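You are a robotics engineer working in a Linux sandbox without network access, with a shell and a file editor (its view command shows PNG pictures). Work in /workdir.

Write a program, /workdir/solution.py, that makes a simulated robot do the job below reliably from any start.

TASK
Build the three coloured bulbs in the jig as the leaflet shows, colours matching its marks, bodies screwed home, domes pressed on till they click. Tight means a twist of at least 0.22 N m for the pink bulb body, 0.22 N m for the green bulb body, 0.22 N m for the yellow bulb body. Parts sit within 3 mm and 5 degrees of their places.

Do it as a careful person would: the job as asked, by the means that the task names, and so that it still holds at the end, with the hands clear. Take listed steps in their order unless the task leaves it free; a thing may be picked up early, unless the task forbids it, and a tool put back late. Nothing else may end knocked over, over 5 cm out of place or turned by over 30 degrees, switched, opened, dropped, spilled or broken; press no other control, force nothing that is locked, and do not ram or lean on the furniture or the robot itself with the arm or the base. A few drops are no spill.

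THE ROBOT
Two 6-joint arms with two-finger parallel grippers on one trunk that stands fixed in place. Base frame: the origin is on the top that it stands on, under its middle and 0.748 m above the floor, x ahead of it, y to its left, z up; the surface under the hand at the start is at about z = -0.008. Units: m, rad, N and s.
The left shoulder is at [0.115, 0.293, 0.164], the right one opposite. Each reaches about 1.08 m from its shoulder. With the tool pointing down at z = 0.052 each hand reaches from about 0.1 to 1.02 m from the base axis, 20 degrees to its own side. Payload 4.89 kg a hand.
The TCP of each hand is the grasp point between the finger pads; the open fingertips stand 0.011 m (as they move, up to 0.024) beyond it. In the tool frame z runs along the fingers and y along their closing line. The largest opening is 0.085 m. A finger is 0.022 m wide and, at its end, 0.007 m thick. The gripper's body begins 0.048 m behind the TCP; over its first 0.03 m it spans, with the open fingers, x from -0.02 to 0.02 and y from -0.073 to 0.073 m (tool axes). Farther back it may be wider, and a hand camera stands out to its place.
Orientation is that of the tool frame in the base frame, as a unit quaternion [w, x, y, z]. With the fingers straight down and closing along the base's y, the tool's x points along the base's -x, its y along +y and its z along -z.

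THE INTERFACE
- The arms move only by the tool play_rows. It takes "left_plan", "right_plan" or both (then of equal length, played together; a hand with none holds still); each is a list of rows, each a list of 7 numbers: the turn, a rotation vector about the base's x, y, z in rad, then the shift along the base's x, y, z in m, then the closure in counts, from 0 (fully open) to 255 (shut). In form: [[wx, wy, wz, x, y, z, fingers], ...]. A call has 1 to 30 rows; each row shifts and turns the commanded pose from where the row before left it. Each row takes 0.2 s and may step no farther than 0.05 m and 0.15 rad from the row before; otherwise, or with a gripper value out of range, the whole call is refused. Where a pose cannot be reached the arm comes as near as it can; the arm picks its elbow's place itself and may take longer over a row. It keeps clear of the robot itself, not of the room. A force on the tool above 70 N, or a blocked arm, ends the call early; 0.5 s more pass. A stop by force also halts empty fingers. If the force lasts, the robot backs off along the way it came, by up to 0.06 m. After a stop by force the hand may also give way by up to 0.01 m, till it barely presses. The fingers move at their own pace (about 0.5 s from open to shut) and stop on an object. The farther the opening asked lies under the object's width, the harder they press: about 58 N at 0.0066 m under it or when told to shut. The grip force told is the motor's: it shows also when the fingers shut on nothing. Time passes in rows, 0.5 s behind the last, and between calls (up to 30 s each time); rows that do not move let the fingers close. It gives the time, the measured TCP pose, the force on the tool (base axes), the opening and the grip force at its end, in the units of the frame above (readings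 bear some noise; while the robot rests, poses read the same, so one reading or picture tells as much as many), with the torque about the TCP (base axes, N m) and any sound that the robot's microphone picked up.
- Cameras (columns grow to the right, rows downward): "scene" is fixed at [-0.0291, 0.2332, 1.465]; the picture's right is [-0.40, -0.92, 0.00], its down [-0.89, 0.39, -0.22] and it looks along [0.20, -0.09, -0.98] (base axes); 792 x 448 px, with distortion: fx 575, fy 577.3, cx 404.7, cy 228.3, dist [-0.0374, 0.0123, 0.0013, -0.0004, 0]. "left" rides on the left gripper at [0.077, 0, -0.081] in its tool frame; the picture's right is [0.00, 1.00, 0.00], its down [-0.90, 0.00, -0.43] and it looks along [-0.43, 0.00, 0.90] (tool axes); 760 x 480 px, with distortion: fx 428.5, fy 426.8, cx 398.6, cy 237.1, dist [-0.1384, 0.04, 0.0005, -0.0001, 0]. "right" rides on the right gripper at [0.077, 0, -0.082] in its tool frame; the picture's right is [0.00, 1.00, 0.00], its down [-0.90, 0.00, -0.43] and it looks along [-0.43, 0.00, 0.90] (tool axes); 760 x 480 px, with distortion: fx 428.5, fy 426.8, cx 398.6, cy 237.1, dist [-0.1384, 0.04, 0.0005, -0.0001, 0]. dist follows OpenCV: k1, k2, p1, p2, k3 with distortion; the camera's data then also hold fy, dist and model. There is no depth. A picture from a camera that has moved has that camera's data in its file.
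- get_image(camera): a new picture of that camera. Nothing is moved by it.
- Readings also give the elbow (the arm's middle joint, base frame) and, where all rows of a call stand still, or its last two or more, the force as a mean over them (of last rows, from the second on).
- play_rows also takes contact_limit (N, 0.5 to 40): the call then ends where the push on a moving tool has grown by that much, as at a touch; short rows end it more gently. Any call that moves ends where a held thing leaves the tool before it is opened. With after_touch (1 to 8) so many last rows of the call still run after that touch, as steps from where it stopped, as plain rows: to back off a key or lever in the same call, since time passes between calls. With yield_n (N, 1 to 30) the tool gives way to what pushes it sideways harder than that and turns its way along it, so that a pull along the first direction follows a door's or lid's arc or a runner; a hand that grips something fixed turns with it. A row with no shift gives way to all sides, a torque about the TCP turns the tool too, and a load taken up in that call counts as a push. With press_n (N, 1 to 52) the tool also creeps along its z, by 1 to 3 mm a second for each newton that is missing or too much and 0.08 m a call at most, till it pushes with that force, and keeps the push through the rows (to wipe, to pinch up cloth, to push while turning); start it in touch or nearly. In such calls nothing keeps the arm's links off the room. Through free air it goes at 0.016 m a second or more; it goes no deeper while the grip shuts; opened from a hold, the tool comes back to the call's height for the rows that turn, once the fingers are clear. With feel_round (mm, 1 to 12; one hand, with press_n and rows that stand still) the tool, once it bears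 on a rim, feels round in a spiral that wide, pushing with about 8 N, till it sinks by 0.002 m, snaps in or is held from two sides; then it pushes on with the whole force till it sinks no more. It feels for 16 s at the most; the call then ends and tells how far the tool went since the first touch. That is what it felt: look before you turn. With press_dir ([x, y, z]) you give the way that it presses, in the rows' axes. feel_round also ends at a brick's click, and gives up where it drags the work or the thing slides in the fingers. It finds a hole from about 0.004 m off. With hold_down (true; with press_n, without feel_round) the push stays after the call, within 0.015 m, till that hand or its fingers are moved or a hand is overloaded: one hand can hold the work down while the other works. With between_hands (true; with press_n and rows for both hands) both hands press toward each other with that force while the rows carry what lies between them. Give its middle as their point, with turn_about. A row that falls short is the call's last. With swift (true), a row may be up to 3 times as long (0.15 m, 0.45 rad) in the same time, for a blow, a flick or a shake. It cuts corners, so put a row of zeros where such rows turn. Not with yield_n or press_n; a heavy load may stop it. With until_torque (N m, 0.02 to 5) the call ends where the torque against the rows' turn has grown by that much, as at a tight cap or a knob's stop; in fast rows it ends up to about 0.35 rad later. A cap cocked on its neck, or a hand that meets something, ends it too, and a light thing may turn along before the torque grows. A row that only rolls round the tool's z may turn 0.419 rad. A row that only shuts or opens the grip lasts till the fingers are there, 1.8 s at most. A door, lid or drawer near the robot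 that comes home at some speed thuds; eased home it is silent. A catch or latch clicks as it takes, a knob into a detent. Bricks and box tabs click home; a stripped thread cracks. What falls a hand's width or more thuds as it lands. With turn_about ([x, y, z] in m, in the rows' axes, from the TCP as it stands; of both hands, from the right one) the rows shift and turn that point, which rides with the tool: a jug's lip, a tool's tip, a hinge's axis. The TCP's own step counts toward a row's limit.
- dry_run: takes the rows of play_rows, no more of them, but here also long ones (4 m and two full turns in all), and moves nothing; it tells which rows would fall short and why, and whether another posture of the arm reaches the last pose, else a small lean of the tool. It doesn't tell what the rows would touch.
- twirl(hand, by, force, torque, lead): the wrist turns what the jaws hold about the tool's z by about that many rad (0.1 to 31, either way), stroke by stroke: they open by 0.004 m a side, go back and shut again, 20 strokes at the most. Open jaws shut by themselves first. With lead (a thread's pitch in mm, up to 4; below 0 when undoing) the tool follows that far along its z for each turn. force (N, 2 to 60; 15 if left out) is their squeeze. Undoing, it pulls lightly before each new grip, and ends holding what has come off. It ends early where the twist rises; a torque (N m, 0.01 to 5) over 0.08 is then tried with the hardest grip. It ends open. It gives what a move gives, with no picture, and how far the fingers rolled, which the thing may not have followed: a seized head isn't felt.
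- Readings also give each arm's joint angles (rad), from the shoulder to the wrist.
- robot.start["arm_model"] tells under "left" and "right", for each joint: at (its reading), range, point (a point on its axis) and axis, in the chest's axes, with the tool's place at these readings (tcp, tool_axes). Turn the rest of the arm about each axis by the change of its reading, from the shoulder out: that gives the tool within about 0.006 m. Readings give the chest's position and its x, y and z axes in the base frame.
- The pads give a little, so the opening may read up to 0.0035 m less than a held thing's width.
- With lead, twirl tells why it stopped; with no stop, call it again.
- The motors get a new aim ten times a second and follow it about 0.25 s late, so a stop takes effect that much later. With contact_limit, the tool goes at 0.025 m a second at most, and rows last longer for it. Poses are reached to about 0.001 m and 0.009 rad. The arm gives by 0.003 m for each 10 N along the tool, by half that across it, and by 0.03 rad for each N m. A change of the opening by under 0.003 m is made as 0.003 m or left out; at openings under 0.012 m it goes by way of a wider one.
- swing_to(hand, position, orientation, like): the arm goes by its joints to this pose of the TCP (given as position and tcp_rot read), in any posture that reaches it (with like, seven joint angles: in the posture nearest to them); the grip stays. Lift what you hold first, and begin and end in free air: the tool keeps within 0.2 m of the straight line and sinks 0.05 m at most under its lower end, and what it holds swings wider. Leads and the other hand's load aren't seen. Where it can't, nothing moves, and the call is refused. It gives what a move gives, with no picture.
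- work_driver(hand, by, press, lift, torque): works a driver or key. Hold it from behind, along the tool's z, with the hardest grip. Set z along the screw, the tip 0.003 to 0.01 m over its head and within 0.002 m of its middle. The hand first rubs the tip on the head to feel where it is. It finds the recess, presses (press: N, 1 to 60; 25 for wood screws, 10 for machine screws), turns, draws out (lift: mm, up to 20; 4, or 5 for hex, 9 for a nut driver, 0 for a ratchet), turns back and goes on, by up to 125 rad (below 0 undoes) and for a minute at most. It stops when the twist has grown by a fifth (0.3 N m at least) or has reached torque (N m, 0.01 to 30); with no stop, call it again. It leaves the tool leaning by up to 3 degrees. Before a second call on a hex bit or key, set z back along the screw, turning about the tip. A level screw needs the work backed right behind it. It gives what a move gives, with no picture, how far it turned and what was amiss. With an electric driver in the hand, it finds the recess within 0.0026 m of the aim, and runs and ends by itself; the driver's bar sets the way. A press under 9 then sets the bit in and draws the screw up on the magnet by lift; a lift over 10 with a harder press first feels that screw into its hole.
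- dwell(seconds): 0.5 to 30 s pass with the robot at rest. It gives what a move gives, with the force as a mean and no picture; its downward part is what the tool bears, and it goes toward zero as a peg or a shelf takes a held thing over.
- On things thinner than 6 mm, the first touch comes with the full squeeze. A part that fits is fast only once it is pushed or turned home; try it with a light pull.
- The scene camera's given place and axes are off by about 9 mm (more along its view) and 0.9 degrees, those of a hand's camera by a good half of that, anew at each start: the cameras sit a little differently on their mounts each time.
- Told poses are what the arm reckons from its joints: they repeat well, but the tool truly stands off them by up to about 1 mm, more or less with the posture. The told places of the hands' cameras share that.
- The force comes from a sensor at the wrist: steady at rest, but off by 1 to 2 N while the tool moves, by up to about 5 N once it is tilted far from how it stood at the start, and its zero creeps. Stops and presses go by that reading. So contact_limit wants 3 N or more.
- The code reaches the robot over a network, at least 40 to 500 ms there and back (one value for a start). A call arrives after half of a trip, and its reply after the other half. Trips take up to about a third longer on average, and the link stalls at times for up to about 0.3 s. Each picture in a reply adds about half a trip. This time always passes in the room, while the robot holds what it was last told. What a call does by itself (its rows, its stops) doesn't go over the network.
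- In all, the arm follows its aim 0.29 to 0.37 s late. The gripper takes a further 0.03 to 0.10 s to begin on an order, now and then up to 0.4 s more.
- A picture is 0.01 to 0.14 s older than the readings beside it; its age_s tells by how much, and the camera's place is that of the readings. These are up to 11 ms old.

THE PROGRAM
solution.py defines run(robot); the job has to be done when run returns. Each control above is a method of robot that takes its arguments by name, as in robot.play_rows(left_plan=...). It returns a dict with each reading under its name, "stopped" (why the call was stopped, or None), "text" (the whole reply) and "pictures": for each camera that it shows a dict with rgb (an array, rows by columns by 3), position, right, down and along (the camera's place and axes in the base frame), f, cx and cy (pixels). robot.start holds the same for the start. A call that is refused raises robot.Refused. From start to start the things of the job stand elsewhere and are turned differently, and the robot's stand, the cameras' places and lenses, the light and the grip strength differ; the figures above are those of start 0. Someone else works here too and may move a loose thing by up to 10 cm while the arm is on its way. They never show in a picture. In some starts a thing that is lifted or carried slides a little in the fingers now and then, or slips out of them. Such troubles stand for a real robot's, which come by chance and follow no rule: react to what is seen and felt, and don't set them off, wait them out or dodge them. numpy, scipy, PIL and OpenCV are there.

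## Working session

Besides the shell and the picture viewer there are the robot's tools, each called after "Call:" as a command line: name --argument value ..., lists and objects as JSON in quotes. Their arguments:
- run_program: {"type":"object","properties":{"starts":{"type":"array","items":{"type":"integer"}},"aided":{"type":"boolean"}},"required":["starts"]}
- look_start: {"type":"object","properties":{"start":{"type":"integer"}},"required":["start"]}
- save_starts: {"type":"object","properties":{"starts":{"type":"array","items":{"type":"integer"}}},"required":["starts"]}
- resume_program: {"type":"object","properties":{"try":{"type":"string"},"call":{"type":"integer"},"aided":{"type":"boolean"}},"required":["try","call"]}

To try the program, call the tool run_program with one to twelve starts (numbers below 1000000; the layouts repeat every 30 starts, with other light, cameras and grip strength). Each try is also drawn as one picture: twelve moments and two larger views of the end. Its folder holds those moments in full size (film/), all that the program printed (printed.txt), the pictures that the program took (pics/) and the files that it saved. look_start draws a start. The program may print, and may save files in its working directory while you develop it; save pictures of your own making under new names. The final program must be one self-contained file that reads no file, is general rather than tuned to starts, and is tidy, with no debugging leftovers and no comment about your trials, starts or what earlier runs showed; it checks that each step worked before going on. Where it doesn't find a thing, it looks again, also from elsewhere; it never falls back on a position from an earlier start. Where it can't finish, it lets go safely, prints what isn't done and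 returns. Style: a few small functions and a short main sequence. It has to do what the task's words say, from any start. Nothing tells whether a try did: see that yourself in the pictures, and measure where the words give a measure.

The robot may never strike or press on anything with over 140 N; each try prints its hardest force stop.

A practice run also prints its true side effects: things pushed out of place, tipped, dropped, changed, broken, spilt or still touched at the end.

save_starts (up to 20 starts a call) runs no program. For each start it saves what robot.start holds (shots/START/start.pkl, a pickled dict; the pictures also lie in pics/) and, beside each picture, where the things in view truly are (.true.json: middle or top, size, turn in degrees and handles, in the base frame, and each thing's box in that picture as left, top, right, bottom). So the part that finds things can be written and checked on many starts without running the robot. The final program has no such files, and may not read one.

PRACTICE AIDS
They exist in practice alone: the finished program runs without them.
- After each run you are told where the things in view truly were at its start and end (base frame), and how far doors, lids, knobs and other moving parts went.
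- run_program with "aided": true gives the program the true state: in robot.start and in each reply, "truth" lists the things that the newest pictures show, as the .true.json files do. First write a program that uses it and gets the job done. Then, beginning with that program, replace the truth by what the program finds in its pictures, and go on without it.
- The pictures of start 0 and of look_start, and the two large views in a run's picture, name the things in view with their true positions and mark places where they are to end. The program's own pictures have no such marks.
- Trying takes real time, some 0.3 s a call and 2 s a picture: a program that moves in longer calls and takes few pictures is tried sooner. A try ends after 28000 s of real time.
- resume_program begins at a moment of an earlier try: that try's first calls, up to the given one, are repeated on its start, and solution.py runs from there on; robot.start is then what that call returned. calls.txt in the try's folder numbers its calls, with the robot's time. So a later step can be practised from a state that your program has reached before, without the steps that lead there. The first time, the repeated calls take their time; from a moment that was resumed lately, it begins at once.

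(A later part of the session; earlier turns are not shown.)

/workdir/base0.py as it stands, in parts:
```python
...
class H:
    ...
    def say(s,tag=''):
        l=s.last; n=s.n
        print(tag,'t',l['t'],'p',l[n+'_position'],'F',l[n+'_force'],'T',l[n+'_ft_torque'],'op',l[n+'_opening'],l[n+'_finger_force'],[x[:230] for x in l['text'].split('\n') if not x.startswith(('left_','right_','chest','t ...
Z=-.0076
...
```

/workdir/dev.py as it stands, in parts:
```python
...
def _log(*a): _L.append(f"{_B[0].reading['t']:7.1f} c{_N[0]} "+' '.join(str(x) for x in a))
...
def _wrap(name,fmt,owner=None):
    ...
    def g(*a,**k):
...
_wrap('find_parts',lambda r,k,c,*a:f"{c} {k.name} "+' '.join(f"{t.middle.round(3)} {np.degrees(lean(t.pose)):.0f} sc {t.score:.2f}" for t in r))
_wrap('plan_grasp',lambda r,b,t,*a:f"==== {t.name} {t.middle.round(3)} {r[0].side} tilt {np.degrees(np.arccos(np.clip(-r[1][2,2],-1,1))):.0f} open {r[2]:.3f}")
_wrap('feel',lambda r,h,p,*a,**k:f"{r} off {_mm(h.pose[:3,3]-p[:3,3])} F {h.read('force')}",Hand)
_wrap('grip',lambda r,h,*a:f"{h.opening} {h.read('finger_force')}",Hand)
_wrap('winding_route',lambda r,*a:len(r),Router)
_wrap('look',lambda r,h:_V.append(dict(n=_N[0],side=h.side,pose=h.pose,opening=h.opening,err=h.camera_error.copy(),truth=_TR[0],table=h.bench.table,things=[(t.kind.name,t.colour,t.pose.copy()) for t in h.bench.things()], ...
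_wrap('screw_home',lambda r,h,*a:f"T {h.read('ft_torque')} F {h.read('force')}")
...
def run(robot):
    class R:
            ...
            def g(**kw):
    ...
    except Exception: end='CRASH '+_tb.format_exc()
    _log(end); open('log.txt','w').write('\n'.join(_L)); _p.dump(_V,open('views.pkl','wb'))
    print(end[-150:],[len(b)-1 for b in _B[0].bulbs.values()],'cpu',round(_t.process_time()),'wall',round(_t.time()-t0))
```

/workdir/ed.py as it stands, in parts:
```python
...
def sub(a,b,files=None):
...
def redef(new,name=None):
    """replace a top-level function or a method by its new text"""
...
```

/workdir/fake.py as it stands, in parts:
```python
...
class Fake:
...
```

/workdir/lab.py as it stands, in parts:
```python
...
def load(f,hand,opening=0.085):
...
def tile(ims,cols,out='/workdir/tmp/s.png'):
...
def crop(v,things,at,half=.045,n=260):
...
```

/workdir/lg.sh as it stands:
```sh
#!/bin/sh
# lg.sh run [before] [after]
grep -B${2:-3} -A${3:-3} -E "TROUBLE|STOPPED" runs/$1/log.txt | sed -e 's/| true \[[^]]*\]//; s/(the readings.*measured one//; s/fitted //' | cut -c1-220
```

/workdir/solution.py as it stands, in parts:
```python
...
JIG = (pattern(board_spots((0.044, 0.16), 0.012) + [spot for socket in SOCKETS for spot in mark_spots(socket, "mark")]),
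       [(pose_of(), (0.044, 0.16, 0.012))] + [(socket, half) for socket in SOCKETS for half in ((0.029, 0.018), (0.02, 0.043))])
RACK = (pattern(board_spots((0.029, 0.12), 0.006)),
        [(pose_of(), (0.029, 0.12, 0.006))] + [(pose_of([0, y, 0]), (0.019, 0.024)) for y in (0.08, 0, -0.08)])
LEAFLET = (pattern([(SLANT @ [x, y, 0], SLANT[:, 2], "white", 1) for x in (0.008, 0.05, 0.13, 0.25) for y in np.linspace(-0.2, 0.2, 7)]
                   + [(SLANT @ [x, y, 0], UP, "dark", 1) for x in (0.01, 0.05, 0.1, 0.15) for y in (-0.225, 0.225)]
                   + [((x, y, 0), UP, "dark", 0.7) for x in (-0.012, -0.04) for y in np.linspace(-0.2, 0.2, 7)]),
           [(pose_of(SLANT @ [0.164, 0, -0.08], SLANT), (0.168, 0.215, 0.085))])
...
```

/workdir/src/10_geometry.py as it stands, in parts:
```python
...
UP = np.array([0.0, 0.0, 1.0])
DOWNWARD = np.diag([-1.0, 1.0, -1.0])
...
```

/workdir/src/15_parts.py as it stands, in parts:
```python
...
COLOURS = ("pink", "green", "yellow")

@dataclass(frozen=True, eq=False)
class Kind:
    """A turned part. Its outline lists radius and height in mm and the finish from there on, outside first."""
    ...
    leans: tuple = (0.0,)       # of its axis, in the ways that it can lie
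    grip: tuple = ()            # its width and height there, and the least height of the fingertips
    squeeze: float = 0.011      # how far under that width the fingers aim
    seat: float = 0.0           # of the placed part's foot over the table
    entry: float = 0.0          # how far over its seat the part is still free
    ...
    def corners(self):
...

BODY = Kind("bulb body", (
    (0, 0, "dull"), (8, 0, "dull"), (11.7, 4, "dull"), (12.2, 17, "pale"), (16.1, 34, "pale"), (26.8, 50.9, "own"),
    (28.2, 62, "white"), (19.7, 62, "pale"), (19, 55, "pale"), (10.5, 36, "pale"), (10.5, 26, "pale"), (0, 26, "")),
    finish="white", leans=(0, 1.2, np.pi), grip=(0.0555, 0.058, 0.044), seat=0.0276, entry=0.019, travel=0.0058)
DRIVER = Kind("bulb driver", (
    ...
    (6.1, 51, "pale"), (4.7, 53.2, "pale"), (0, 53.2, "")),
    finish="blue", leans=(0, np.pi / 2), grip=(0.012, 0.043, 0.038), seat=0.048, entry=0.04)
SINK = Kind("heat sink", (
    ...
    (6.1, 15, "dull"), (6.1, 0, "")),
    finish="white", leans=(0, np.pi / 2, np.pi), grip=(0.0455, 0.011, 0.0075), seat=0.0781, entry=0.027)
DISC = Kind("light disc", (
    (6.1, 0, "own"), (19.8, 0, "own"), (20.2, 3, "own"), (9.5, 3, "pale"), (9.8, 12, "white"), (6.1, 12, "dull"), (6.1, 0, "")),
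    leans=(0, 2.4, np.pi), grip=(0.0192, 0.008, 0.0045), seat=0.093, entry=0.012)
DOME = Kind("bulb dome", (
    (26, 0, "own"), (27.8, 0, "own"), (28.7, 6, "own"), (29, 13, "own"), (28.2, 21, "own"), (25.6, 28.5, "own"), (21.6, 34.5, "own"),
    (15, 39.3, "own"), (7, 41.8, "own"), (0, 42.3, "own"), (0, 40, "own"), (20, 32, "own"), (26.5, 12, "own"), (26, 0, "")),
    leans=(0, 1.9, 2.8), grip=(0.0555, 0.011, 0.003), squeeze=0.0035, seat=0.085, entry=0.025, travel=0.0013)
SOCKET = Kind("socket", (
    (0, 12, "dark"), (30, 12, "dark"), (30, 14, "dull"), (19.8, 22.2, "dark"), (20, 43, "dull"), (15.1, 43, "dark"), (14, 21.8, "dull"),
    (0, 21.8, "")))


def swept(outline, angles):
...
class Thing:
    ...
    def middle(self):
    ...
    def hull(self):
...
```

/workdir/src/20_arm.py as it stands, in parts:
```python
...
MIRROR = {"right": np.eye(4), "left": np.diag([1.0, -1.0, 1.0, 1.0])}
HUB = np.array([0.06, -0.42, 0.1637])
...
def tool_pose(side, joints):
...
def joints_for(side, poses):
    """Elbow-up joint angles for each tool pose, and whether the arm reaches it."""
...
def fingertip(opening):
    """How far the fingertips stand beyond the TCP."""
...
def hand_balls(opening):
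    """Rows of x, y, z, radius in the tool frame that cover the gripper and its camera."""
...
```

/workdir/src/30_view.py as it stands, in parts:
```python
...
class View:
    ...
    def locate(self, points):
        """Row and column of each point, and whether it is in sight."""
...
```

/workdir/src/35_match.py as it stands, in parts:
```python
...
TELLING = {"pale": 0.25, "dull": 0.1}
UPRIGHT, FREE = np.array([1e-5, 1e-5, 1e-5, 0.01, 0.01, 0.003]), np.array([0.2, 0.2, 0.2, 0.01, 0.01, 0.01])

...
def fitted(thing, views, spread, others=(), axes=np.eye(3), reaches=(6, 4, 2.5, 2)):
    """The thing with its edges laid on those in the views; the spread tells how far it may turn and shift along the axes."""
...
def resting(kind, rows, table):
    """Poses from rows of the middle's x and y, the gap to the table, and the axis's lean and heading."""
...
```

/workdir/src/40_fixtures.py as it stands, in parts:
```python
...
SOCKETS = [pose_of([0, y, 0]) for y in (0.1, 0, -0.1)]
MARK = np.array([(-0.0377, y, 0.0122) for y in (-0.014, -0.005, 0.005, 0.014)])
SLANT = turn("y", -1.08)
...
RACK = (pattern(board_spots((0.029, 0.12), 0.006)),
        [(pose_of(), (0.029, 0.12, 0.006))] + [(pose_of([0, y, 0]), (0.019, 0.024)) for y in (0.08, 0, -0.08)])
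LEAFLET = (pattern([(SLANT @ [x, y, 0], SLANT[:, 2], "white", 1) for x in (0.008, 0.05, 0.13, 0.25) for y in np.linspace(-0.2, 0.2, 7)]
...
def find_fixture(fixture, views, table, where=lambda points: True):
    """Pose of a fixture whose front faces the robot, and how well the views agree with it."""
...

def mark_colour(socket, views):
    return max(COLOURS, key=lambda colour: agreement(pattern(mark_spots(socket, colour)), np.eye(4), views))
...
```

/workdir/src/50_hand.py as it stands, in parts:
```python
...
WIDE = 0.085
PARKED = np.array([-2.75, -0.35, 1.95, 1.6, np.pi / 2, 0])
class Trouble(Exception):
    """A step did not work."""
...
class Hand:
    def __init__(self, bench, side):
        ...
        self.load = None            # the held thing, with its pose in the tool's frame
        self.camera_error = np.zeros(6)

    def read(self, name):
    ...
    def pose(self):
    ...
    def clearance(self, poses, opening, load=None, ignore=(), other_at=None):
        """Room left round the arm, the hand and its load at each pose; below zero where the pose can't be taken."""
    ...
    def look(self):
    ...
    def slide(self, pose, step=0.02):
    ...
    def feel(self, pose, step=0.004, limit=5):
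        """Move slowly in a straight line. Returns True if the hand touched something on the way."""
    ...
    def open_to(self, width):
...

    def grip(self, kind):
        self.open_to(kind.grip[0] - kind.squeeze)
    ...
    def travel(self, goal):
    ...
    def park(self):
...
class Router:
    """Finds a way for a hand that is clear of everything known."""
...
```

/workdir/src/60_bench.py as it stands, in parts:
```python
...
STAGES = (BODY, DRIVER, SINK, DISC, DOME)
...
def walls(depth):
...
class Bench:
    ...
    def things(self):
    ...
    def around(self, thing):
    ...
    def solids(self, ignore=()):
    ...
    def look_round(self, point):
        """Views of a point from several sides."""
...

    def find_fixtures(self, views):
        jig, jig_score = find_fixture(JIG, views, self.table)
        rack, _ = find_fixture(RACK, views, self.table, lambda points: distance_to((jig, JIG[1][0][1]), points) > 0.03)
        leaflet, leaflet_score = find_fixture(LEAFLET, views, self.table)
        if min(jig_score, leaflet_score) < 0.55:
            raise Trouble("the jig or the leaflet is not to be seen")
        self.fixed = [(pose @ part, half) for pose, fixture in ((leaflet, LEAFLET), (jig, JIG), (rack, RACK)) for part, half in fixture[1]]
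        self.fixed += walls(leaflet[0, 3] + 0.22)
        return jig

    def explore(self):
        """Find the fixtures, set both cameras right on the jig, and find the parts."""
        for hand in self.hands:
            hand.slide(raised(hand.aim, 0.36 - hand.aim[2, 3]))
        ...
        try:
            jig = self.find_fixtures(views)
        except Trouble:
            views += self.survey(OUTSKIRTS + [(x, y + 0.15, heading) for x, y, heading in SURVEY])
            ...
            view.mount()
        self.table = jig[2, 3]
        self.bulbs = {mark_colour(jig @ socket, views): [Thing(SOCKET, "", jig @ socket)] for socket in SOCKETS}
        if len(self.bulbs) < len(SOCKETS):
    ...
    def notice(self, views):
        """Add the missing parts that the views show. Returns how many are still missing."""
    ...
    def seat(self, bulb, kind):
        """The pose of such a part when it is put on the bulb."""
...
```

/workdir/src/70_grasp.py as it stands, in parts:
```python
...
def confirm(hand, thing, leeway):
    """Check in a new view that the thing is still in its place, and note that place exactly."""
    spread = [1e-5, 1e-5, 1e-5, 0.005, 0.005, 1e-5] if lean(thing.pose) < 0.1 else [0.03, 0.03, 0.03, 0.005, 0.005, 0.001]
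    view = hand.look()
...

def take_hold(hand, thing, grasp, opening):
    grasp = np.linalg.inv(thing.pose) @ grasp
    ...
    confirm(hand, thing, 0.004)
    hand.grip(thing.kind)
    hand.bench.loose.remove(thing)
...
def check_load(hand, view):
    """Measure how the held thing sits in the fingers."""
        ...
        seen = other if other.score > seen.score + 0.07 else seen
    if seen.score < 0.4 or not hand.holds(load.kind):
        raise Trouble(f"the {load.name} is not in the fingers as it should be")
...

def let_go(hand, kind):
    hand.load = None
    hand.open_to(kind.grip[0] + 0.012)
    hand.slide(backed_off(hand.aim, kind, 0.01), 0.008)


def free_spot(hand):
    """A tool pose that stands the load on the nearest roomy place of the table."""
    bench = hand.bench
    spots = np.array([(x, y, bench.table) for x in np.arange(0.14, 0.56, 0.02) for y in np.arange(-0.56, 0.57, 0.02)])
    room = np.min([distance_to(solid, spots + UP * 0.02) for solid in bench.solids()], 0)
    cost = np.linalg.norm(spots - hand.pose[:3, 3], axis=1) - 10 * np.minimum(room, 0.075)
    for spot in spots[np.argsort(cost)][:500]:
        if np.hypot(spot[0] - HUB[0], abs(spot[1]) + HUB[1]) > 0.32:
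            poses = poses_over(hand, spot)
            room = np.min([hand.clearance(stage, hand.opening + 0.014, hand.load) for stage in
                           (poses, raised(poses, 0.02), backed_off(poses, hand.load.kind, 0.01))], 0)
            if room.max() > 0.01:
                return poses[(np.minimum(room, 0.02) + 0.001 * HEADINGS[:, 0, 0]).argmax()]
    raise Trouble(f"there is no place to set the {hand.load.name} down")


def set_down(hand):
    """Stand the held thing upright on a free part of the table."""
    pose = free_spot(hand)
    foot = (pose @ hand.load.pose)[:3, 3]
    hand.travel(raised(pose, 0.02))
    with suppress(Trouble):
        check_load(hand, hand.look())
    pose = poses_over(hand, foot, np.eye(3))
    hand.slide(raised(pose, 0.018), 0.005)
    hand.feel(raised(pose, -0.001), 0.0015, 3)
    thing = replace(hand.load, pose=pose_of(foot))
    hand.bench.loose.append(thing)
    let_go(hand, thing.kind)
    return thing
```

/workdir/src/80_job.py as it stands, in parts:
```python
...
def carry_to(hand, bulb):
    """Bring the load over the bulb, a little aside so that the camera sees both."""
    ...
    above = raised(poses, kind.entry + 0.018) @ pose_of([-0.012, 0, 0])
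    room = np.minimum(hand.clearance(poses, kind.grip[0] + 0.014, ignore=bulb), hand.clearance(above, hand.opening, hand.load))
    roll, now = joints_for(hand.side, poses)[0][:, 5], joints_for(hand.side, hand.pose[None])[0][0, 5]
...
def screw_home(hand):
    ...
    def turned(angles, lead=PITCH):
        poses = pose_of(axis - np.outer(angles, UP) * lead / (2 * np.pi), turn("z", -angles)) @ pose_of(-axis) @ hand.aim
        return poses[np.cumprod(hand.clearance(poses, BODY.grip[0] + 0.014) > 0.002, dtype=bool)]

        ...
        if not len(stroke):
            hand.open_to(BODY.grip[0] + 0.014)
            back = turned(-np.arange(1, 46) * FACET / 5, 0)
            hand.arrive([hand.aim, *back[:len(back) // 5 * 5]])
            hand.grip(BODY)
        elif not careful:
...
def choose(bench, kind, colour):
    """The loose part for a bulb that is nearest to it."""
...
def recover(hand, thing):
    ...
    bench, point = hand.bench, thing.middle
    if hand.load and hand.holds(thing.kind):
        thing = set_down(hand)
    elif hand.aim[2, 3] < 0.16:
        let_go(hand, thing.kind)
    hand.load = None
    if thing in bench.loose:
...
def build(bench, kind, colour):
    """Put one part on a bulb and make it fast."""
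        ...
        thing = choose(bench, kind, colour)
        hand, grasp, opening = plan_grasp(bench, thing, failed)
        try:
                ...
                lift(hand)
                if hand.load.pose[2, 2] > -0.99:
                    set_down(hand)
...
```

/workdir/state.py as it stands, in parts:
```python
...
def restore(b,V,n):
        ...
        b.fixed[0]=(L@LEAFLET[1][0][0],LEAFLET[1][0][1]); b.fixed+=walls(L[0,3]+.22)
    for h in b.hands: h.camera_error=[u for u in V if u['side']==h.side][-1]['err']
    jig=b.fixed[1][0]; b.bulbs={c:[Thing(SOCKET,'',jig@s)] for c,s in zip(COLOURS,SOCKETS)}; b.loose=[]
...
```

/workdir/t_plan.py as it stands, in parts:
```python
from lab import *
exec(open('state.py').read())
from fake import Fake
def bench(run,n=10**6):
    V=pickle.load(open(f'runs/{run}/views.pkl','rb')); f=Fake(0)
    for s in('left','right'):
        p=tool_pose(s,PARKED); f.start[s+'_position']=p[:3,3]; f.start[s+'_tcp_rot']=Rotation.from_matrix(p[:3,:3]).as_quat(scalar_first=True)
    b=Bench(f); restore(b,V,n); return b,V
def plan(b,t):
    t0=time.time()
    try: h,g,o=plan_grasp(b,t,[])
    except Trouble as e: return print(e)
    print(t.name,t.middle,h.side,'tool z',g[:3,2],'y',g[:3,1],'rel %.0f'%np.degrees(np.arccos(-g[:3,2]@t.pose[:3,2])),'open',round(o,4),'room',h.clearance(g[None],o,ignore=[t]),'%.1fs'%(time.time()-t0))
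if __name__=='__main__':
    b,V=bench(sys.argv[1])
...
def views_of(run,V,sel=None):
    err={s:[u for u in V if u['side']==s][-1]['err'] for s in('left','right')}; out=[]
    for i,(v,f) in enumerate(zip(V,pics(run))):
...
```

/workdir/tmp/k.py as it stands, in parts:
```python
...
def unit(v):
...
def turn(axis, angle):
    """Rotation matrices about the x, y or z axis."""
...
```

View /workdir/tmp/s.png

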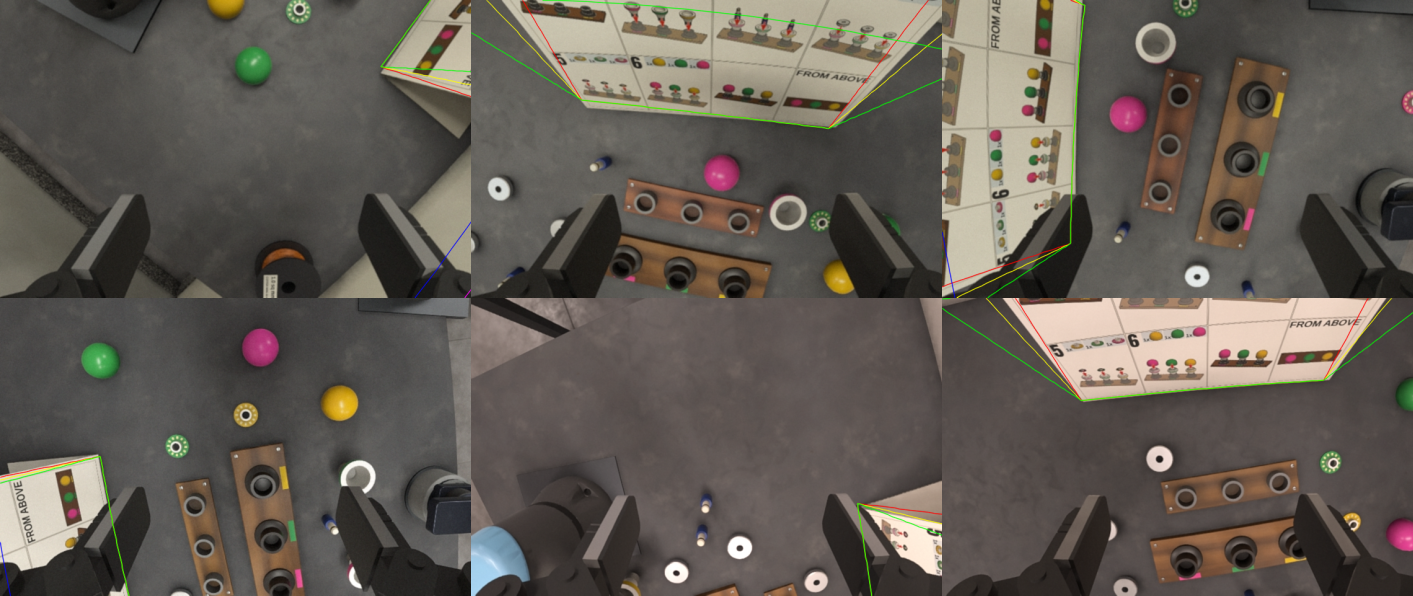

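```bash
cd /workdir && python - <<'E'
from t_plan import *
b,V=bench('016_start15')
W=views_of('016_start15',V); b.table=-.0076; b.notice(W)
V[-1]['things']=[(t.kind.name,t.colour,t.pose.copy()) for t in b.things()]; V[-1]['table']=b.table; pickle.dump(V,open('runs/016_start15/views.pkl','wb'))
t=[u for u in b.loose if lean(u.pose)>.1][0]
ims=[]
for w in W:
    if w.hand.side=='left' and w.locate(t.middle)[2] and np.linalg.norm(w.pose[:3,3]-t.middle)<.42:
        ring=[Thing(Kind('r',((0,0,''),(h[0],0,'a'),(h[0],h[1],'b'),(0,h[1],''))),'',p) for p,hh in b.fixed if len(hh)==2 for h in [np.array(hh)*1000]]
        ims.append(crop(w,[t]+ring,t.middle,.08,330))
tile(ims[:8],4); print('ok')
E
grep calibrate runs/016_start15/log.txt
```

```text
  124.8 c50 calibrate left 11 [ 0.0046 -0.0007  0.0018  0.0046  0.0024  0.0033] [ 0.2804 -0.087  -0.0075]
  170.3 c69 calibrate right 12 [-0.0038  0.004  -0.0018  0.0025 -0.0012  0.0014] [ 0.2796 -0.086  -0.0078]Traceback (most recent call last):
  File "<stdin>", line 5, in <module>
IndexError: list index out of range
```

View /workdir/tmp/s.png

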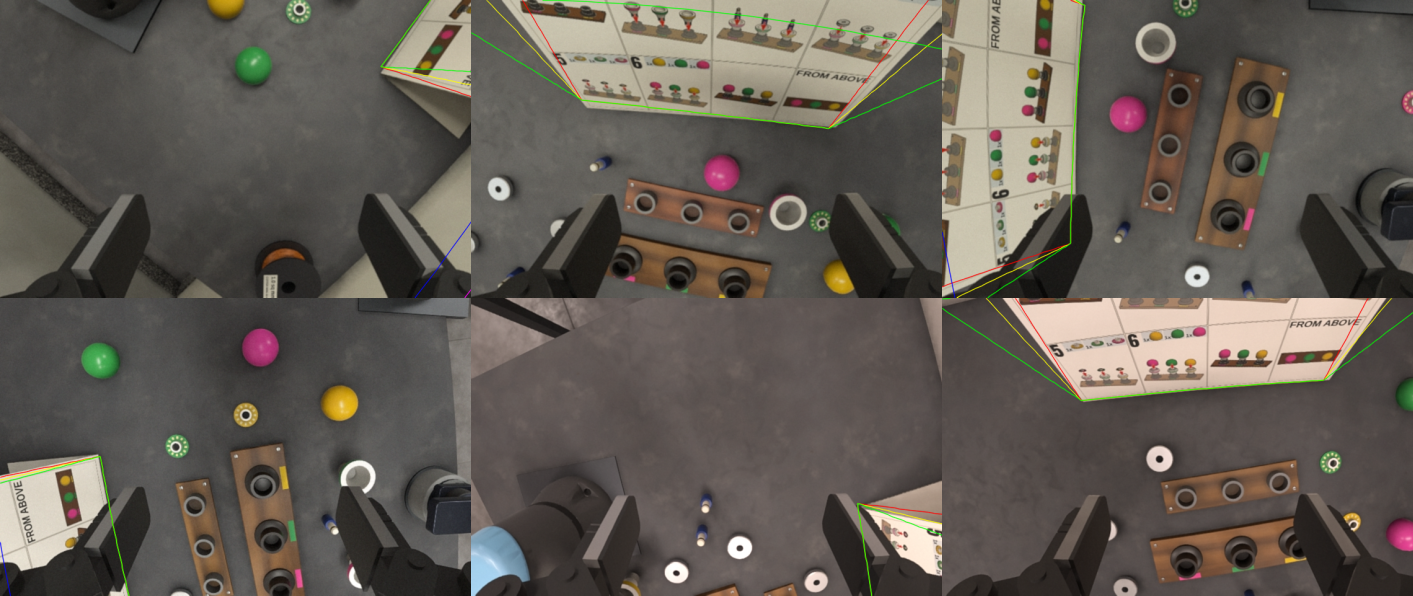

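```bash
cd /workdir && python - <<'E'
from t_plan import *
V=pickle.load(open('runs/016_start15/views.pkl','rb')); V[-1]['things']=[]; V[-1]['err']=np.array([-0.0038,0.004,-0.0018,0.0025,-0.0012,0.0014]); pickle.dump(V,open('runs/016_start15/views.pkl','wb'))
b,V=bench('016_start15')
W=views_of('016_start15',V); b.table=-.0076; print(b.notice(W))
V[-1]['things']=[(t.kind.name,t.colour,t.pose.copy()) for t in b.things()]; V[-1]['table']=b.table; pickle.dump(V,open('runs/016_start15/views.pkl','wb'))
t=[u for u in b.loose if lean(u.pose)>.1][0]
ims=[]
for w in W:
    if w.hand.side=='left' and w.locate(t.middle)[2] and np.linalg.norm(w.pose[:3,3]-t.middle)<.42:
        ring=[Thing(Kind('r',((0,0,''),(h[0],0,'a'),(h[0],h[1],'b'),(0,h[1],''))),'',p) for p,hh in b.fixed if len(hh)==2 for h in [np.array(hh)*1000]]
        ims.append(crop(w,[t]+ring,t.middle,.08,330))
tile(ims[-4:],4); print('ok')
E
```

```text
0
ok
```

View /workdir/tmp/s.png

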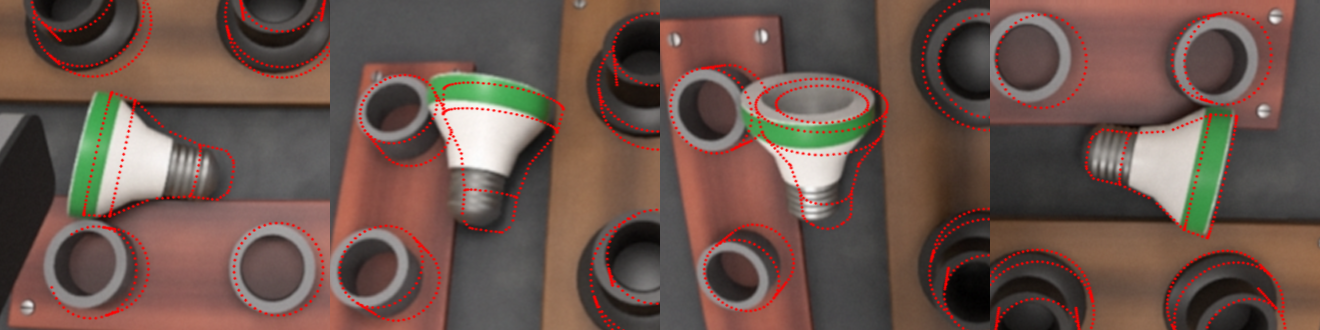

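```bash
cd /workdir && python - <<'E'
from t_plan import *
V=pickle.load(open('runs/016_start15/views.pkl','rb')); V[-1]['things']=[]
[v for v in V if v['side']=='left'][-1]['err']=np.array([0.0046,-0.0007,0.0018,0.0046,0.0024,0.0033]); pickle.dump(V,open('runs/016_start15/views.pkl','wb'))
b,V=bench('016_start15')
W=views_of('016_start15',V); b.table=-.0076; print(b.notice(W))
V[-1]['things']=[(t.kind.name,t.colour,t.pose.copy()) for t in b.things()]; pickle.dump(V,open('runs/016_start15/views.pkl','wb'))
for ro,ri,h in((17,13.3,24),(17.5,13.5,24),(18,14,24),(17.5,13.5,22),(17.5,13.5,26)):
    K=Kind('r',((0,6,'wood'),(ro,6,'dark'),(ro,h,'pale'),(ri,h,'dark'),(ri,6,'wood'),(0,6,'')))
    out=[]
    for p,hh in b.fixed[9:12]:
        t=Thing(K,'',pose_of([*p[:2,3],b.table])); f=fitted(t,W,UPRIGHT,b.around(t),reaches=(10,8,5,3,2,2)); out+=[round(f.score,2),((f.middle-t.middle)*1000).round(1)]
    print(ro,ri,h,*out)
E
```

```text
0
17 13.3 24 0.55 [2.2 2.3 0.8] 0.54 [-1.2  2.2  1.7] 0.54 [-4.2  2.4  2.2]
17.5 13.5 24 0.66 [2.1 2.3 1.5] 0.65 [-1.1  2.1  1.8] 0.64 [-4.2  2.2  2.2]
18 14 24 0.66 [2.2 2.4 1.3] 0.68 [-1.   2.1  1.6] 0.65 [-4.2  2.   1.9]
17.5 13.5 22 0.6 [2.1 2.2 3.5] 0.61 [-1.   2.2  3.7] 0.61 [-4.2  2.3  4. ]
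17.5 13.5 26 0.7 [ 2.2  2.3 -0. ] 0.68 [-1.1  2.1  0.3] 0.66 [-4.3  2.2  0.5]
```

```bash
cd /workdir && python - <<'E'
from ed import *
sub('''@dataclass(frozen=True, eq=False)
class Kind:''','''@dataclass(frozen=True)
class Grip:
    width: float
    height: float               # over the part's foot
    lowest: float               # the fingertips stay above this height
    squeeze: float = 0.011      # how far under the width the fingers aim


@dataclass(frozen=True, eq=False)
class Kind:''')
sub('''    grip: tuple = ()            # its width and height there, and the least height of the fingertips
    squeeze: float = 0.011      # how far under that width the fingers aim
''','''    grips: tuple = ()           # the first is for building, the second for getting it out of a bad lie
''')
sub('grip=(0.0555, 0.058, 0.044), seat','grips=(Grip(0.0555, 0.058, 0.044), Grip(0.024, 0.011, 0.003)),\n    seat')
sub('grip=(0.012, 0.043, 0.038)','grips=(Grip(0.012, 0.043, 0.038), Grip(0.0194, 0.02, 0.012))')
sub('grip=(0.0455, 0.011, 0.0075)','grips=(Grip(0.0455, 0.01, 0.0075),)')
sub('grip=(0.0192, 0.008, 0.0045)','grips=(Grip(0.0192, 0.008, 0.0045), Grip(0.04, 0.0015, 0.0015))')
sub('grip=(0.0555, 0.011, 0.003), squeeze=0.0035','grips=(Grip(0.0555, 0.011, 0.003, 0.004),)')
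sub('''    (0, 21.8, "")))
''','''    (0, 21.8, "")))
RING = Kind("ring", ((0, 6, "wood"), (17.8, 6, "dark"), (17.8, 26, "pale"), (13.8, 26, "dark"), (13.8, 6, "wood"), (0, 6, "")))
''')
sub('''

BODY = Kind(''','''
    def distance(self, points):
        """From points in the part's frame to its surface."""
        flat = np.stack([np.hypot(points[..., 0], points[..., 1]), points[..., 2]], -1)[..., None, :] - self.corners[:-1]
        sides = np.diff(self.corners, axis=0)
        share = np.clip((flat * sides).sum(-1) / (sides ** 2).sum(-1), 0, 1)
        return np.linalg.norm(flat - share[..., None] * sides, axis=-1).min(-1)


BODY = Kind(''')
# fixtures
sub('MARK = np.array(','RINGS = [pose_of([0, y, 0]) for y in (0.08, 0, -0.08)]\nMARK = np.array(')
sub('[(pose_of([0, y, 0]), (0.019, 0.024)) for y in (0.08, 0, -0.08)])','[(ring, (0.018, 0.026)) for ring in RINGS])')
sub('''def mark_colour(''','''def rack_by_rings(rack, views):
    """The rack's exact pose, from a rough one."""
    rings = [fitted(Thing(RING, "", rack @ ring), views, ON_TABLE, reaches=(10, 8, 5, 3, 2)).pose[:3, 3] for ring in RINGS]
    x, y, _ = rings[0] - rings[-1]
    return pose_of(np.mean(rings, 0), turn("z", np.arctan2(-x, y)))


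def mark_colour(''')
sub('UPRIGHT, FREE = np.array([1e-5, 1e-5, 1e-5, 0.01, 0.01, 0.003]), np.array([0.2, 0.2, 0.2, 0.01, 0.01, 0.01])',
'''# How far a fit may turn and shift a thing.
FREE = np.array([0.2, 0.2, 0.2, 0.01, 0.01, 0.01])
UPRIGHT = np.array([1e-5, 1e-5, 1e-5, 0.01, 0.01, 0.003])
ON_TABLE = np.array([1e-5, 1e-5, 1e-5, 0.005, 0.005, 1e-5])''')
sub('spread = [1e-5, 1e-5, 1e-5, 0.005, 0.005, 1e-5] if','spread = ON_TABLE if')
redef('''
    def find_fixtures(self, views):
        jig, jig_score = find_fixture(JIG, views, self.table)
        rack, _ = find_fixture(RACK, views, self.table, lambda points: distance_to((jig, JIG[1][0][1]), points) > 0.03)
        leaflet, leaflet_score = find_fixture(LEAFLET, views, self.table)
        if min(jig_score, leaflet_score) < 0.55:
            raise Trouble("the jig or the leaflet is not to be seen")
        return leaflet, jig, rack

    def note_fixtures(self, *poses):
        self.fixed = [(pose @ part, half) for pose, (_, solids) in zip(poses, (LEAFLET, JIG, RACK)) for part, half in solids]
        self.fixed += walls(poses[0][0, 3] + 0.22)
''')
sub('''            jig = self.find_fixtures(views)
        except''','''            leaflet, jig, rack = self.find_fixtures(views)
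        except''')
sub('''            jig = self.find_fixtures(views)
''','''            leaflet, jig, rack = self.find_fixtures(views)
        self.note_fixtures(leaflet, jig, rack)
''')
sub('''        self.table = jig[2, 3]
''','''        self.table = leaflet[2, 3] = rack[2, 3] = jig[2, 3]
        self.note_fixtures(leaflet, jig, rack_by_rings(rack, views))
''')
# hand
sub('''        self.camera_error = np.zeros(6)''','''        self.grip = None            # by which it is held
        self.camera_error = np.zeros(6)''',['src/50_hand.py'])
redef('''
    def holds(self):
        return abs(self.opening - self.grip.width) < 0.005 and self.read("finger_force") > 3
''')
redef('''
    def close_on(self, grip):
        self.grip = grip
        self.open_to(grip.width - grip.squeeze)
        self.play([self.aim] * 2)
        if not self.holds():
            raise Trouble(f"the {self.side} fingers did not close on the part")
''','    def grip(')
sub("_wrap('grip',","_wrap('close_on',",['dev.py'])
sub("r[1][2,2],-1,1))):.0f} open {r[2]:.3f}","r[2][2,2],-1,1))):.0f} open {r[3]:.3f}",['dev.py'])
sub("err=h.camera_error.copy(),","err=h.camera_error.copy(),errs={u.side:u.camera_error for u in h.bench.hands},",['dev.py'])
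sub("    _log(end);","    b=_B[0]; _V[-1].update(errs={u.side:u.camera_error for u in b.hands},last=dict(table=b.table,fixed=b.fixed,things=[(t.kind.name,t.colour,t.pose.copy()) for t in b.things()],hands={u.side:(u.pose,u.opening) for u in b.hands}))\n    _log(end);",['dev.py'])
sub("v=V[-1]\n","v=dict(V[-1]); v.update(v.get('last',{}) if n>v['n'] else {})\n",['state.py'])
sub("h.camera_error=[u","h.camera_error=v['errs'][h.side] if 'errs' in v else [u",['state.py'])
sub("    err={s:[u","    err=V[-1].get('errs') or {s:[u",['t_plan.py'])
sub("h,g,o=plan_grasp","h,gr,g,o=plan_grasp",['t_plan.py'])
E
cat > src/70_grasp.py.new <<'E'
# ---------------------------------------------------------------- picking up and setting down

HEADINGS = turn("z", np.arange(24) * np.pi / 12)


def grasp_poses(thing, grip, rotations, depth, table):
    """Tool poses with those rotations whose fingertips reach so deep past the grip, as far as they may."""
    across, along = rotations[..., 0], rotations[..., 2]
    tips = to_world(thing.pose, UP * grip.height) + along * depth
    floor = thing.pose[2, 3] + grip.lowest if lean(thing.pose) < 0.1 else table + 0.003
    lack = np.maximum(floor - tips[:, 2:] + 0.011 * abs(across[:, 2:]), 0)
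    aside = across * np.clip(3 * lack * across[:, 2:], -0.006, 0.006)
    return pose_of(tips + aside + UP * (lack - aside[:, 2:]) - along * fingertip(grip.width), rotations)


def backed_off(poses, kind, extra=0.0):
    """The poses drawn back until the fingertips are clear of such a part."""
    return poses @ pose_of(-UP * (max(kind.height - kind.grips[0].lowest, kind.radius) + 0.012 + extra))


def grasps(thing, table):
    """Batches of tool poses that close across the thing's axis, with their grip and their merit, the best first."""
    slants = np.arange(0, lean(thing.pose) + 0.8, 0.15)
    batches = [(np.exp(-(slant - 0.6 * lean(thing.pose)) ** 2) * (0.6 if slant else 1) * 0.4 ** rank * merit, grip, slant, depth)
               for rank, grip in enumerate(thing.kind.grips) for slant in slants for depth, merit in ((0.014, 1), (0.007, 0.8))]
    for merit, grip, slant, depth in sorted(batches, key=lambda batch: -batch[0]):
        rotations = np.vstack([thing.pose[:3, :3] @ HEADINGS @ turn("y", way) @ DOWNWARD for way in {slant, -slant}])
        poses = grasp_poses(thing, grip, rotations[(rotations[:, 2, 2] < -0.2) & (abs(rotations[:, 2, 1]) < 0.7)], depth, table)
        balls = hand_balls(grip.width)
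        poses = poses[(thing.kind.distance(to_local(thing.pose, to_world(poses, balls[:, :3]))) > balls[:, 3] - 0.0027).all(1)]
        if len(poses):
            yield merit, grip, poses


def plan_grasp(bench, thing, failed):
    """The hand, the grip, the tool's pose and the opening that leave the most room round the thing."""
    best = (0, None)
    for merit, grip, poses in grasps(thing, bench.table):
        if best[0] > merit:
            break
        merit *= np.array([(1 - pose[2, 1] ** 2) * 0.3 ** sum(abs(pose[:3, 1] @ old[:3, 1]) > 0.9 for old in failed) for pose in poses])
        for hand in bench.hands:
            stretch = np.linalg.norm(to_world(MIRROR[hand.side], thing.middle) - HUB)
            handy = 1 - 0.4 * max(stretch - 0.5, 0) - 0.01 * abs(joints_for(hand.side, poses)[0][:, 5])
            shut = hand.clearance(poses, grip.width, ignore=[thing])
            for play in (0.022, 0.012, 0.007) if shut.max() > 0 else ():
                room = np.min([shut] + [hand.clearance(stage, grip.width + play, ignore=[thing])
                                        for stage in (poses, poses @ pose_of(-UP * 0.016), backed_off(poses, thing.kind))], 0)
                worth = np.tanh(room / 0.006) * merit * handy * (0.56 + 20 * play)
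                best = max(best, (worth.max(), (hand, grip, poses[worth.argmax()], grip.width + play)), key=lambda choice: choice[0])
    if best[1] is None:
        raise Trouble(f"no hand can get at the {thing.name}")
    return best[1]


E
sed -n '/^def confirm/,$p' src/70_grasp.py >> src/70_grasp.py.new; mv src/70_grasp.py.new src/70_grasp.py
python - <<'E'
from ed import *
sub('def take_hold(hand, thing, grasp, opening):','def take_hold(hand, thing, grip, grasp, opening):')
sub('hand.grip(thing.kind)','hand.close_on(grip)')
sub('not hand.holds(load.kind)','not hand.holds()')
redef('''
def poses_over(hand, foot, turns=HEADINGS, leaning=0.0):
    """Tool poses that hold the load with its foot over a point and its lowest edge level with it."""
    held = hand.pose @ hand.load.pose
    righting = Rotation.from_rotvec(unit(np.cross(held[:3, 2], UP)) * (lean(held) - leaning)).as_matrix()
    if lean(held) > 2:
        righting = turn("y", leaning) @ hand.load.pose[:3, :3].T
    rotations = turns @ righting @ hand.pose[:3, :3]
    sunk = (hand.load.kind.corners @ [-np.sin(leaning), np.cos(leaning)]).min()
    return pose_of(foot - UP * sunk - rotations @ hand.load.pose[:3, 3], rotations)
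''')
E
```

```text
(no output)
```

```bash
cd /workdir && python - <<'E'
from ed import *
redef('''
def poses_over(hand, point, turns=HEADINGS, leaning=0.0):
    """Tool poses that stand the load on a point, upright or with so much lean."""
    axis = hand.load.pose[:3, 2]
    up = axis * np.cos(leaning) + unit(axis * axis[2] - UP) * np.sin(leaning)
    rotations = turns @ Rotation.align_vectors(UP, hand.pose[:3, :3] @ up)[0].as_matrix() @ hand.pose[:3, :3]
    lowest = (hand.load.kind.corners @ [-np.sin(leaning), np.cos(leaning)]).min()
    return pose_of(point - UP * lowest - rotations @ hand.load.pose[:3, 3], rotations)
''')
redef('''
def let_go(hand, kind):
    hand.load = None
    hand.open_to(min(hand.opening + 0.012, WIDE))
    hand.slide(backed_off(hand.aim, kind, 0.01), 0.008)
''')
redef('''
def free_spot(hand):
    """The nearest roomy place on the table, the least lean that the load can be given there, and the tool's pose for it."""
    bench, kind = hand.bench, hand.load.kind
    spots = np.array([(x, y, bench.table) for x in np.arange(0.14, 0.56, 0.03) for y in np.arange(-0.57, 0.58, 0.03)
                      if np.hypot(x - HUB[0], abs(y) + HUB[1]) > 0.33])
    room = np.min([distance_to(solid, spots + UP * 0.02) for solid in bench.solids()], 0)
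    stretch = np.linalg.norm(to_world(MIRROR[hand.side], spots) - HUB, axis=1)
    cost = np.linalg.norm(spots - hand.pose[:3, 3], axis=1) - 10 * np.minimum(room, 0.075) + 3 * np.maximum(stretch, 0.75)
    for leaning in (0, 1.2) if kind.height > 2 * kind.radius else (0, 0.6, 0.8, 1.0, 1.2):
        for spot in spots[np.argsort(cost)[:60]]:
            poses = poses_over(hand, spot, leaning=leaning)
            room = np.min([hand.clearance(stage, hand.opening + 0.014, hand.load) for stage in
                           (poses, raised(poses, 0.02), backed_off(poses, kind, 0.01))], 0)
            if room.max() > 0.01:
                return spot, leaning, poses[(np.minimum(room, 0.02) + 0.001 * HEADINGS[:, 0, 0]).argmax()]
    raise Trouble(f"there is no place to set the {hand.load.name} down")
''')
redef('''
def set_down(hand):
    """Put the load on a free part of the table, as upright as the hand can."""
    spot, leaning, pose = free_spot(hand)
    hand.travel(raised(pose, 0.02))
    with suppress(Trouble):
        check_load(hand, hand.look())
    pose = poses_over(hand, spot, np.eye(3), leaning)
    hand.slide(raised(pose, 0.018), 0.005)
    hand.feel(raised(pose, -0.001), 0.0015, 3)
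    thing = replace(hand.load, pose=pose_of(spot))
    let_go(hand, thing.kind)
    if leaning:
        hand.bench.search(thing, spot)
    else:
        hand.bench.loose.append(thing)
''')
sub('hand.clearance(poses, kind.grip[0] + 0.014, ignore=bulb)','hand.clearance(poses, hand.opening + 0.014, ignore=bulb)')
sub('hand.clearance(poses, BODY.grip[0] + 0.014)','hand.clearance(poses, hand.grip.width + 0.014)')
sub('hand.open_to(BODY.grip[0] + 0.014)','hand.open_to(hand.grip.width + 0.014)')
sub('hand.grip(BODY)','hand.close_on(hand.grip)')
sub('''    if hand.load and hand.holds(thing.kind):
        thing = set_down(hand)
    elif hand.aim[2, 3] < 0.16:
        let_go(hand, thing.kind)
''','''    if hand.load and hand.holds():
        with suppress(Trouble):
            return set_down(hand)
    if hand.aim[2, 3] < 0.16:
        let_go(hand, thing.kind)
''')
sub('hand, grasp, opening = plan_grasp','hand, grip, grasp, opening = plan_grasp')
sub('take_hold(hand, thing, grasp, opening)','take_hold(hand, thing, grip, grasp, opening)')
sub('if hand.load.pose[2, 2] > -0.99:','if hand.load.pose[2, 2] > -0.995 or grip is not kind.grips[0]:')
E
cat > t_sim.py <<'E'
"""kinematic dry run of the building stage: python t_sim.py run seed..."""
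from t_plan import *
import lab,io,contextlib
class F(Fake):
    def play_rows(s,**k):
        r=Fake.play_rows(s,**k); r.update(stopped=None,text='snap')
        for side in ('left','right'):
            if side+'_plan' in k: s.st[side+'_opening']=r[side+'_opening']=.085*(1-k[side+'_plan'][-1][6]/255)+s.sq.get(side,0)
        return r
def close_on(h,g): h.grip=g; h.open_to(g.width)
def insert(h,bulb):
    carry_to(h,bulb); h.slide(poses_over(h,bulb[0].pose[:3,3]+UP*h.load.kind.seat,np.eye(3)))
def built(h,bulb,t): t.pose=raised(h.bench.seat(bulb,t.kind),-t.kind.travel)
def search(b,t,p):
    b.look_round(p); b.loose.append(replace(t,pose=resting(t.kind,np.array([*p[:2],0,1.2*(t.kind is BODY),1.]),b.table)))
def rec(h,t): raise
_fs=free_spot; _w=Router.winding_route
def fs(h): r=_fs(h); print(f'[down {h.load.name} g{h.grip.width} rel{np.degrees(np.arccos(-h.load.pose[2,2])):.0f} lean{r[1]}]',end=''); return r
def w(r): t0=time.time(); print('[rrt',end=''); o=_w(r); print(f' {time.time()-t0:.0f}s]',end=''); return o
Hand.close_on=close_on; Hand.look=lambda h:type('v',(),dict(locate=lambda s,p:(0,0,1)))(); Bench.search=search; Router.winding_route=w
lab.insert=insert; lab.check_built=built; lab.recover=rec; lab.free_spot=fs
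lab.confirm=lab.check_load=lab.screw_home=lab.press_home=lambda *a:None
def sim(run,seed,flip=0):
    V=pickle.load(open(f'runs/{run}/views.pkl','rb')); n=next((v['n'] for v in V if len(v['things'])==15),10**6)
    f=F(0); f.sq={}
    for s in('left','right'):
        p=tool_pose(s,PARKED); f.st[s+'_position']=p[:3,3]; f.st[s+'_tcp_rot']=Rotation.from_matrix(p[:3,:3]).as_quat(scalar_first=True)
    f.start=dict(f.st); b=Bench(f); restore(b,V,n); rng=np.random.default_rng(seed); t0=time.time(); print(run,seed,end=' ')
    for t in b.loose if seed else []:
        for _ in range(50):
            p=t.middle[:2]+rng.uniform(-.08,.08,2); u=replace(t,pose=resting(t.kind,np.array([*p,0,rng.choice(t.kind.leans) if rng.random()<flip else 0,rng.uniform(-3,3)]),b.table))
            if lean(u.pose)<.1: u.pose=pose_of(u.pose[:3,3])
            if min(distance_to(s,u.hull()).min() for s in b.solids([t]))>.008 and np.hypot(p[0]-.06,abs(p[1])-.42)>.125: t.pose=u.pose; break
    for kind in STAGES:
        lying=[t.colour for t in b.loose if t.kind is kind and lean(t.pose)>.1]
        for c in sorted(COLOURS,key=lambda c:c not in lying):
            t=choose(b,kind,c)
            try: build(b,kind,c)
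            except Trouble as e: print('FAIL',e,t.name,t.middle,round(float(lean(t.pose)),1)); return b
    for h in b.hands: h.park()
    print('ok rows',f.rows,'%.0fs'%(time.time()-t0))
if __name__=='__main__':
    for run in sys.argv[1].split(','):
        for seed in sys.argv[3:]: sim(run,int(seed),float(sys.argv[2]))
E
python t_plan.py 016_start15 | head -1; python t_sim.py 016_start9,016_start15,016_start20,016_start3,015_start0 0 0
```

```text
green bulb body [ 0.3579 -0.14    0.0121] right tool z [ 0.253   0.068  -0.9651] y [-0.9674  0.0278 -0.2516] rel 69 open 0.036 room [0.0028] 1.3s
016_start9 0 [down green bulb body g0.0555 rel52 lean0][down yellow bulb dome g0.0555 rel26 lean0]ok rows 2155 9s
016_start15 0 [down green bulb body g0.024 rel69 lean1.2][down green bulb body g0.0555 rel43 lean0]ok rows 2032 12s
016_start20 0 [down yellow light disc g0.0192 rel26 lean0][rrt 1s]ok rows 1708 9s
016_start3 0 ok rows 1527 6s
015_start0 0 [down green bulb dome g0.0555 rel9 lean0]ok rows 1574 7s
```

```bash
cd /workdir && export OMP_NUM_THREADS=1 OPENBLAS_NUM_THREADS=1; (python t_sim.py 016_start9,016_start15,016_start20,016_start3,015_start0,015_start5 0 1 2 3 4 > tmp/a.txt 2>&1 &  python t_sim.py 016_start9,016_start15,016_start20,016_start3,015_start0,015_start5 0.3 5 6 > tmp/b.txt 2>&1; wait); sed -e 's/\[down[^]]*\]/d/g' tmp/a.txt | grep -v "^016_start3 . d*ok" | cut -c5-150; sed -e 's/\[down[^]]*lean0\]/d/g; s/down \(pink\|green\|yellow\)* *\(bulb\|light\|heat\)//g' tmp/b.txt | cut -c5-250
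```

```text
start9 1 dok rows 1709 7s
start9 2 ok rows 1946 7s
start9 3 dok rows 1489 7s
start9 4 d[rrt 0s]dok rows 1955 9s
start15 1 ok rows 1738 6s
start15 2 dok rows 1927 7s
start15 3 dok rows 1867 7s
start15 4 ok rows 1851 7s
start20 1 dok rows 1693 7s
start20 2 [rrt 0s]ddok rows 1783 8s
start20 3 [rrt 0s]d[rrt 1s]ddok rows 1939 12s
start20 4 d[rrt 2s][rrt 0s]ok rows 1724 10s
start0 1 [rrt 0s]dok rows 2234 10s
start0 2 ddok rows 1691 9s
start0 3 ddok rows 1843 9s
start0 4 dok rows 1577 7s
start5 1 dok rows 1732 6s
start5 2 ok rows 1501 6s
start5 3 ddok rows 1810 8s
start5 4 ok rows 1921 7s
start9 5 [ driver g0.012 rel60 lean1.2]Trying again: there is no place to set the heat sink down.
 there is no place to set the heat sink  sink [ 0.3485  0.2028 -0.0005] 3.1
start9 6 dddok rows 2038 8s
start15 5 Trying again: there is no place to set the heat sink down.
 there is no place to set the heat sink  sink [ 0.51    0.0244 -0.0001] 3.1
start15 6 Trying again: there is no place to set the heat sink down.
 there is no place to set the heat sink  sink [ 0.1285  0.1601 -0.0001] 3.1
start20 5 dTrying again: there is no place to set the heat sink down.
 there is no place to set the heat sink  sink [ 0.4216  0.259  -0.    ] 3.1
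start20 6 Trying again: there is no place to set the yellow bulb body down.
 there is no place to set the yellow bulb body  body [0.1857 0.17   0.0235] 3.1
start3 5 ddTrying again: there is no place to set the heat sink down.
 there is no place to set the heat sink  sink [0.2222 0.2817 0.0044] 3.1
start3 6 Trying again: there is no place to set the yellow bulb body down.
 there is no place to set the yellow bulb body  body [0.1614 0.2162 0.0279] 3.1
start0 5 d[ driver g0.012 rel60 lean1.2]d[ dome g0.0555 rel95 lean1.0]ok rows 2423 16s
start0 6 [rrt 0s]Trying again: there is no place to set the heat sink down.
 there is no place to set the heat sink  sink [ 0.3813  0.4192 -0.0003] 3.1
start5 5 d[ driver g0.012 rel86 lean1.2]d[ dome g0.0555 rel103 lean1.0]ok rows 2251 18s
start5 6 Trying again: there is no place to set the heat sink down.
 there is no place to set the heat sink  sink [0.3667 0.3719 0.0001] 3.1
```

```bash
cd /workdir; sed -n '/==== pink bulb dome/,$p' runs/016_start3/log.txt | sed -e 's/| true \[[^]]*\]//' | grep -v "feel False\|confirm" | cut -c1-140 | head -17; grep "check_load.*dome" runs/016_start9/log.txt | sed -e 's/| true \[[^]]*\]//' | cut -c1-140; python - <<'E'
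from t_plan import *
ims=[]
for run in ('016_start3','016_start9'):
    b,V=bench(run)
    for w in views_of(run,V,lambda i,v:v['load'] and v['load'][0]=='bulb dome')[:2]:
        t=Thing(DOME,w.v['load'][1],w.v['pose']@w.v['load'][2]); ims.append(crop(w,[t],t.middle,.04,350))
tile(ims,4)
E
```

```text
 1003.0 c427 plan_grasp ==== pink bulb dome [ 0.324 -0.256  0.018] right tilt 0 open 0.077
 1017.2 c435 grip 0.0532 6.9
 1024.8 c438 check_load pink bulb dome sc 0.66 0.76 0.76 lean 4.1 0.0532 7.0  tilt 0 err [0.1, -1.2, -0.7]
 1024.8 c438 fitted seat_of pink bulb body sc 0.73 d [-0.0, -0.1, -0.0] lean 0.0  tilt 0 err [-0.6, -0.7, -0.3]
 1032.1 c441 feel True off [0.1, 0.7, 4.5] F [ 0.5 -0.5  2.7]
 1036.4 c444 fitted check_built pink bulb dome sc 0.82 d [0.6, -0.1, 1.3] lean 0.1  tilt 0 err [-0.0, 0.3, -0.9]
 1042.8 c447 feel True off [0.4, 0.3, 6.9] F [ 0.6 -0.7  1.6]
 1045.6 c449 HEARD heard: snap 12
 1052.6 c452 fitted check_built pink bulb dome sc 0.83 d [0.2, -0.0, 0.7] lean 0.2  tilt 0 err [-0.4, -0.6, 0.4]
 1052.6 c452 plan_grasp ==== green bulb dome [ 0.591 -0.242  0.018] right tilt 0 open 0.077
 1068.2 c460 grip 0.0532 5.5
 1075.0 c463 check_load green bulb dome sc 0.74 0.78 0.78 lean 0.2 0.0532 5.6  tilt 0 err [0.4, -0.3, -0.0]
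 1075.0 c463 fitted seat_of green bulb body sc 0.74 d [-0.3, -0.0, -0.0] lean 0.0  tilt 0 err [0.2, -0.3, -0.3]
 1082.2 c466 feel True off [0.2, 0.3, 3.5] F [0.4 0.1 0.9]
 1086.5 c469 fitted check_built green bulb dome sc 0.83 d [-0.1, 0.4, 0.9] lean 0.3  tilt 0 err [0.3, 0.1, -1.3]
 1093.0 c472 feel True off [0.2, -0.1, 6.5] F [-0.6  0.4  1.1]
 1093.0 c473 HEARD heard: snap 9
  935.8 c423 check_load pink bulb dome sc 0.80 0.79 0.79 lean 0.4 0.0538 5.4  tilt 0 err [-0.3, 0.9, -0.1]
 1007.4 c454 check_load green bulb dome sc 0.58 0.71 0.70 lean 3.8 0.0547 7.6  tilt 0 err [-0.1, 0.3, -1.8]
 1063.6 c483 check_load yellow bulb dome sc 0.53 0.63 0.70 lean 4.7 0.0544 8.4  tilt 0 err [-0.4, 0.4, -1.7]
```

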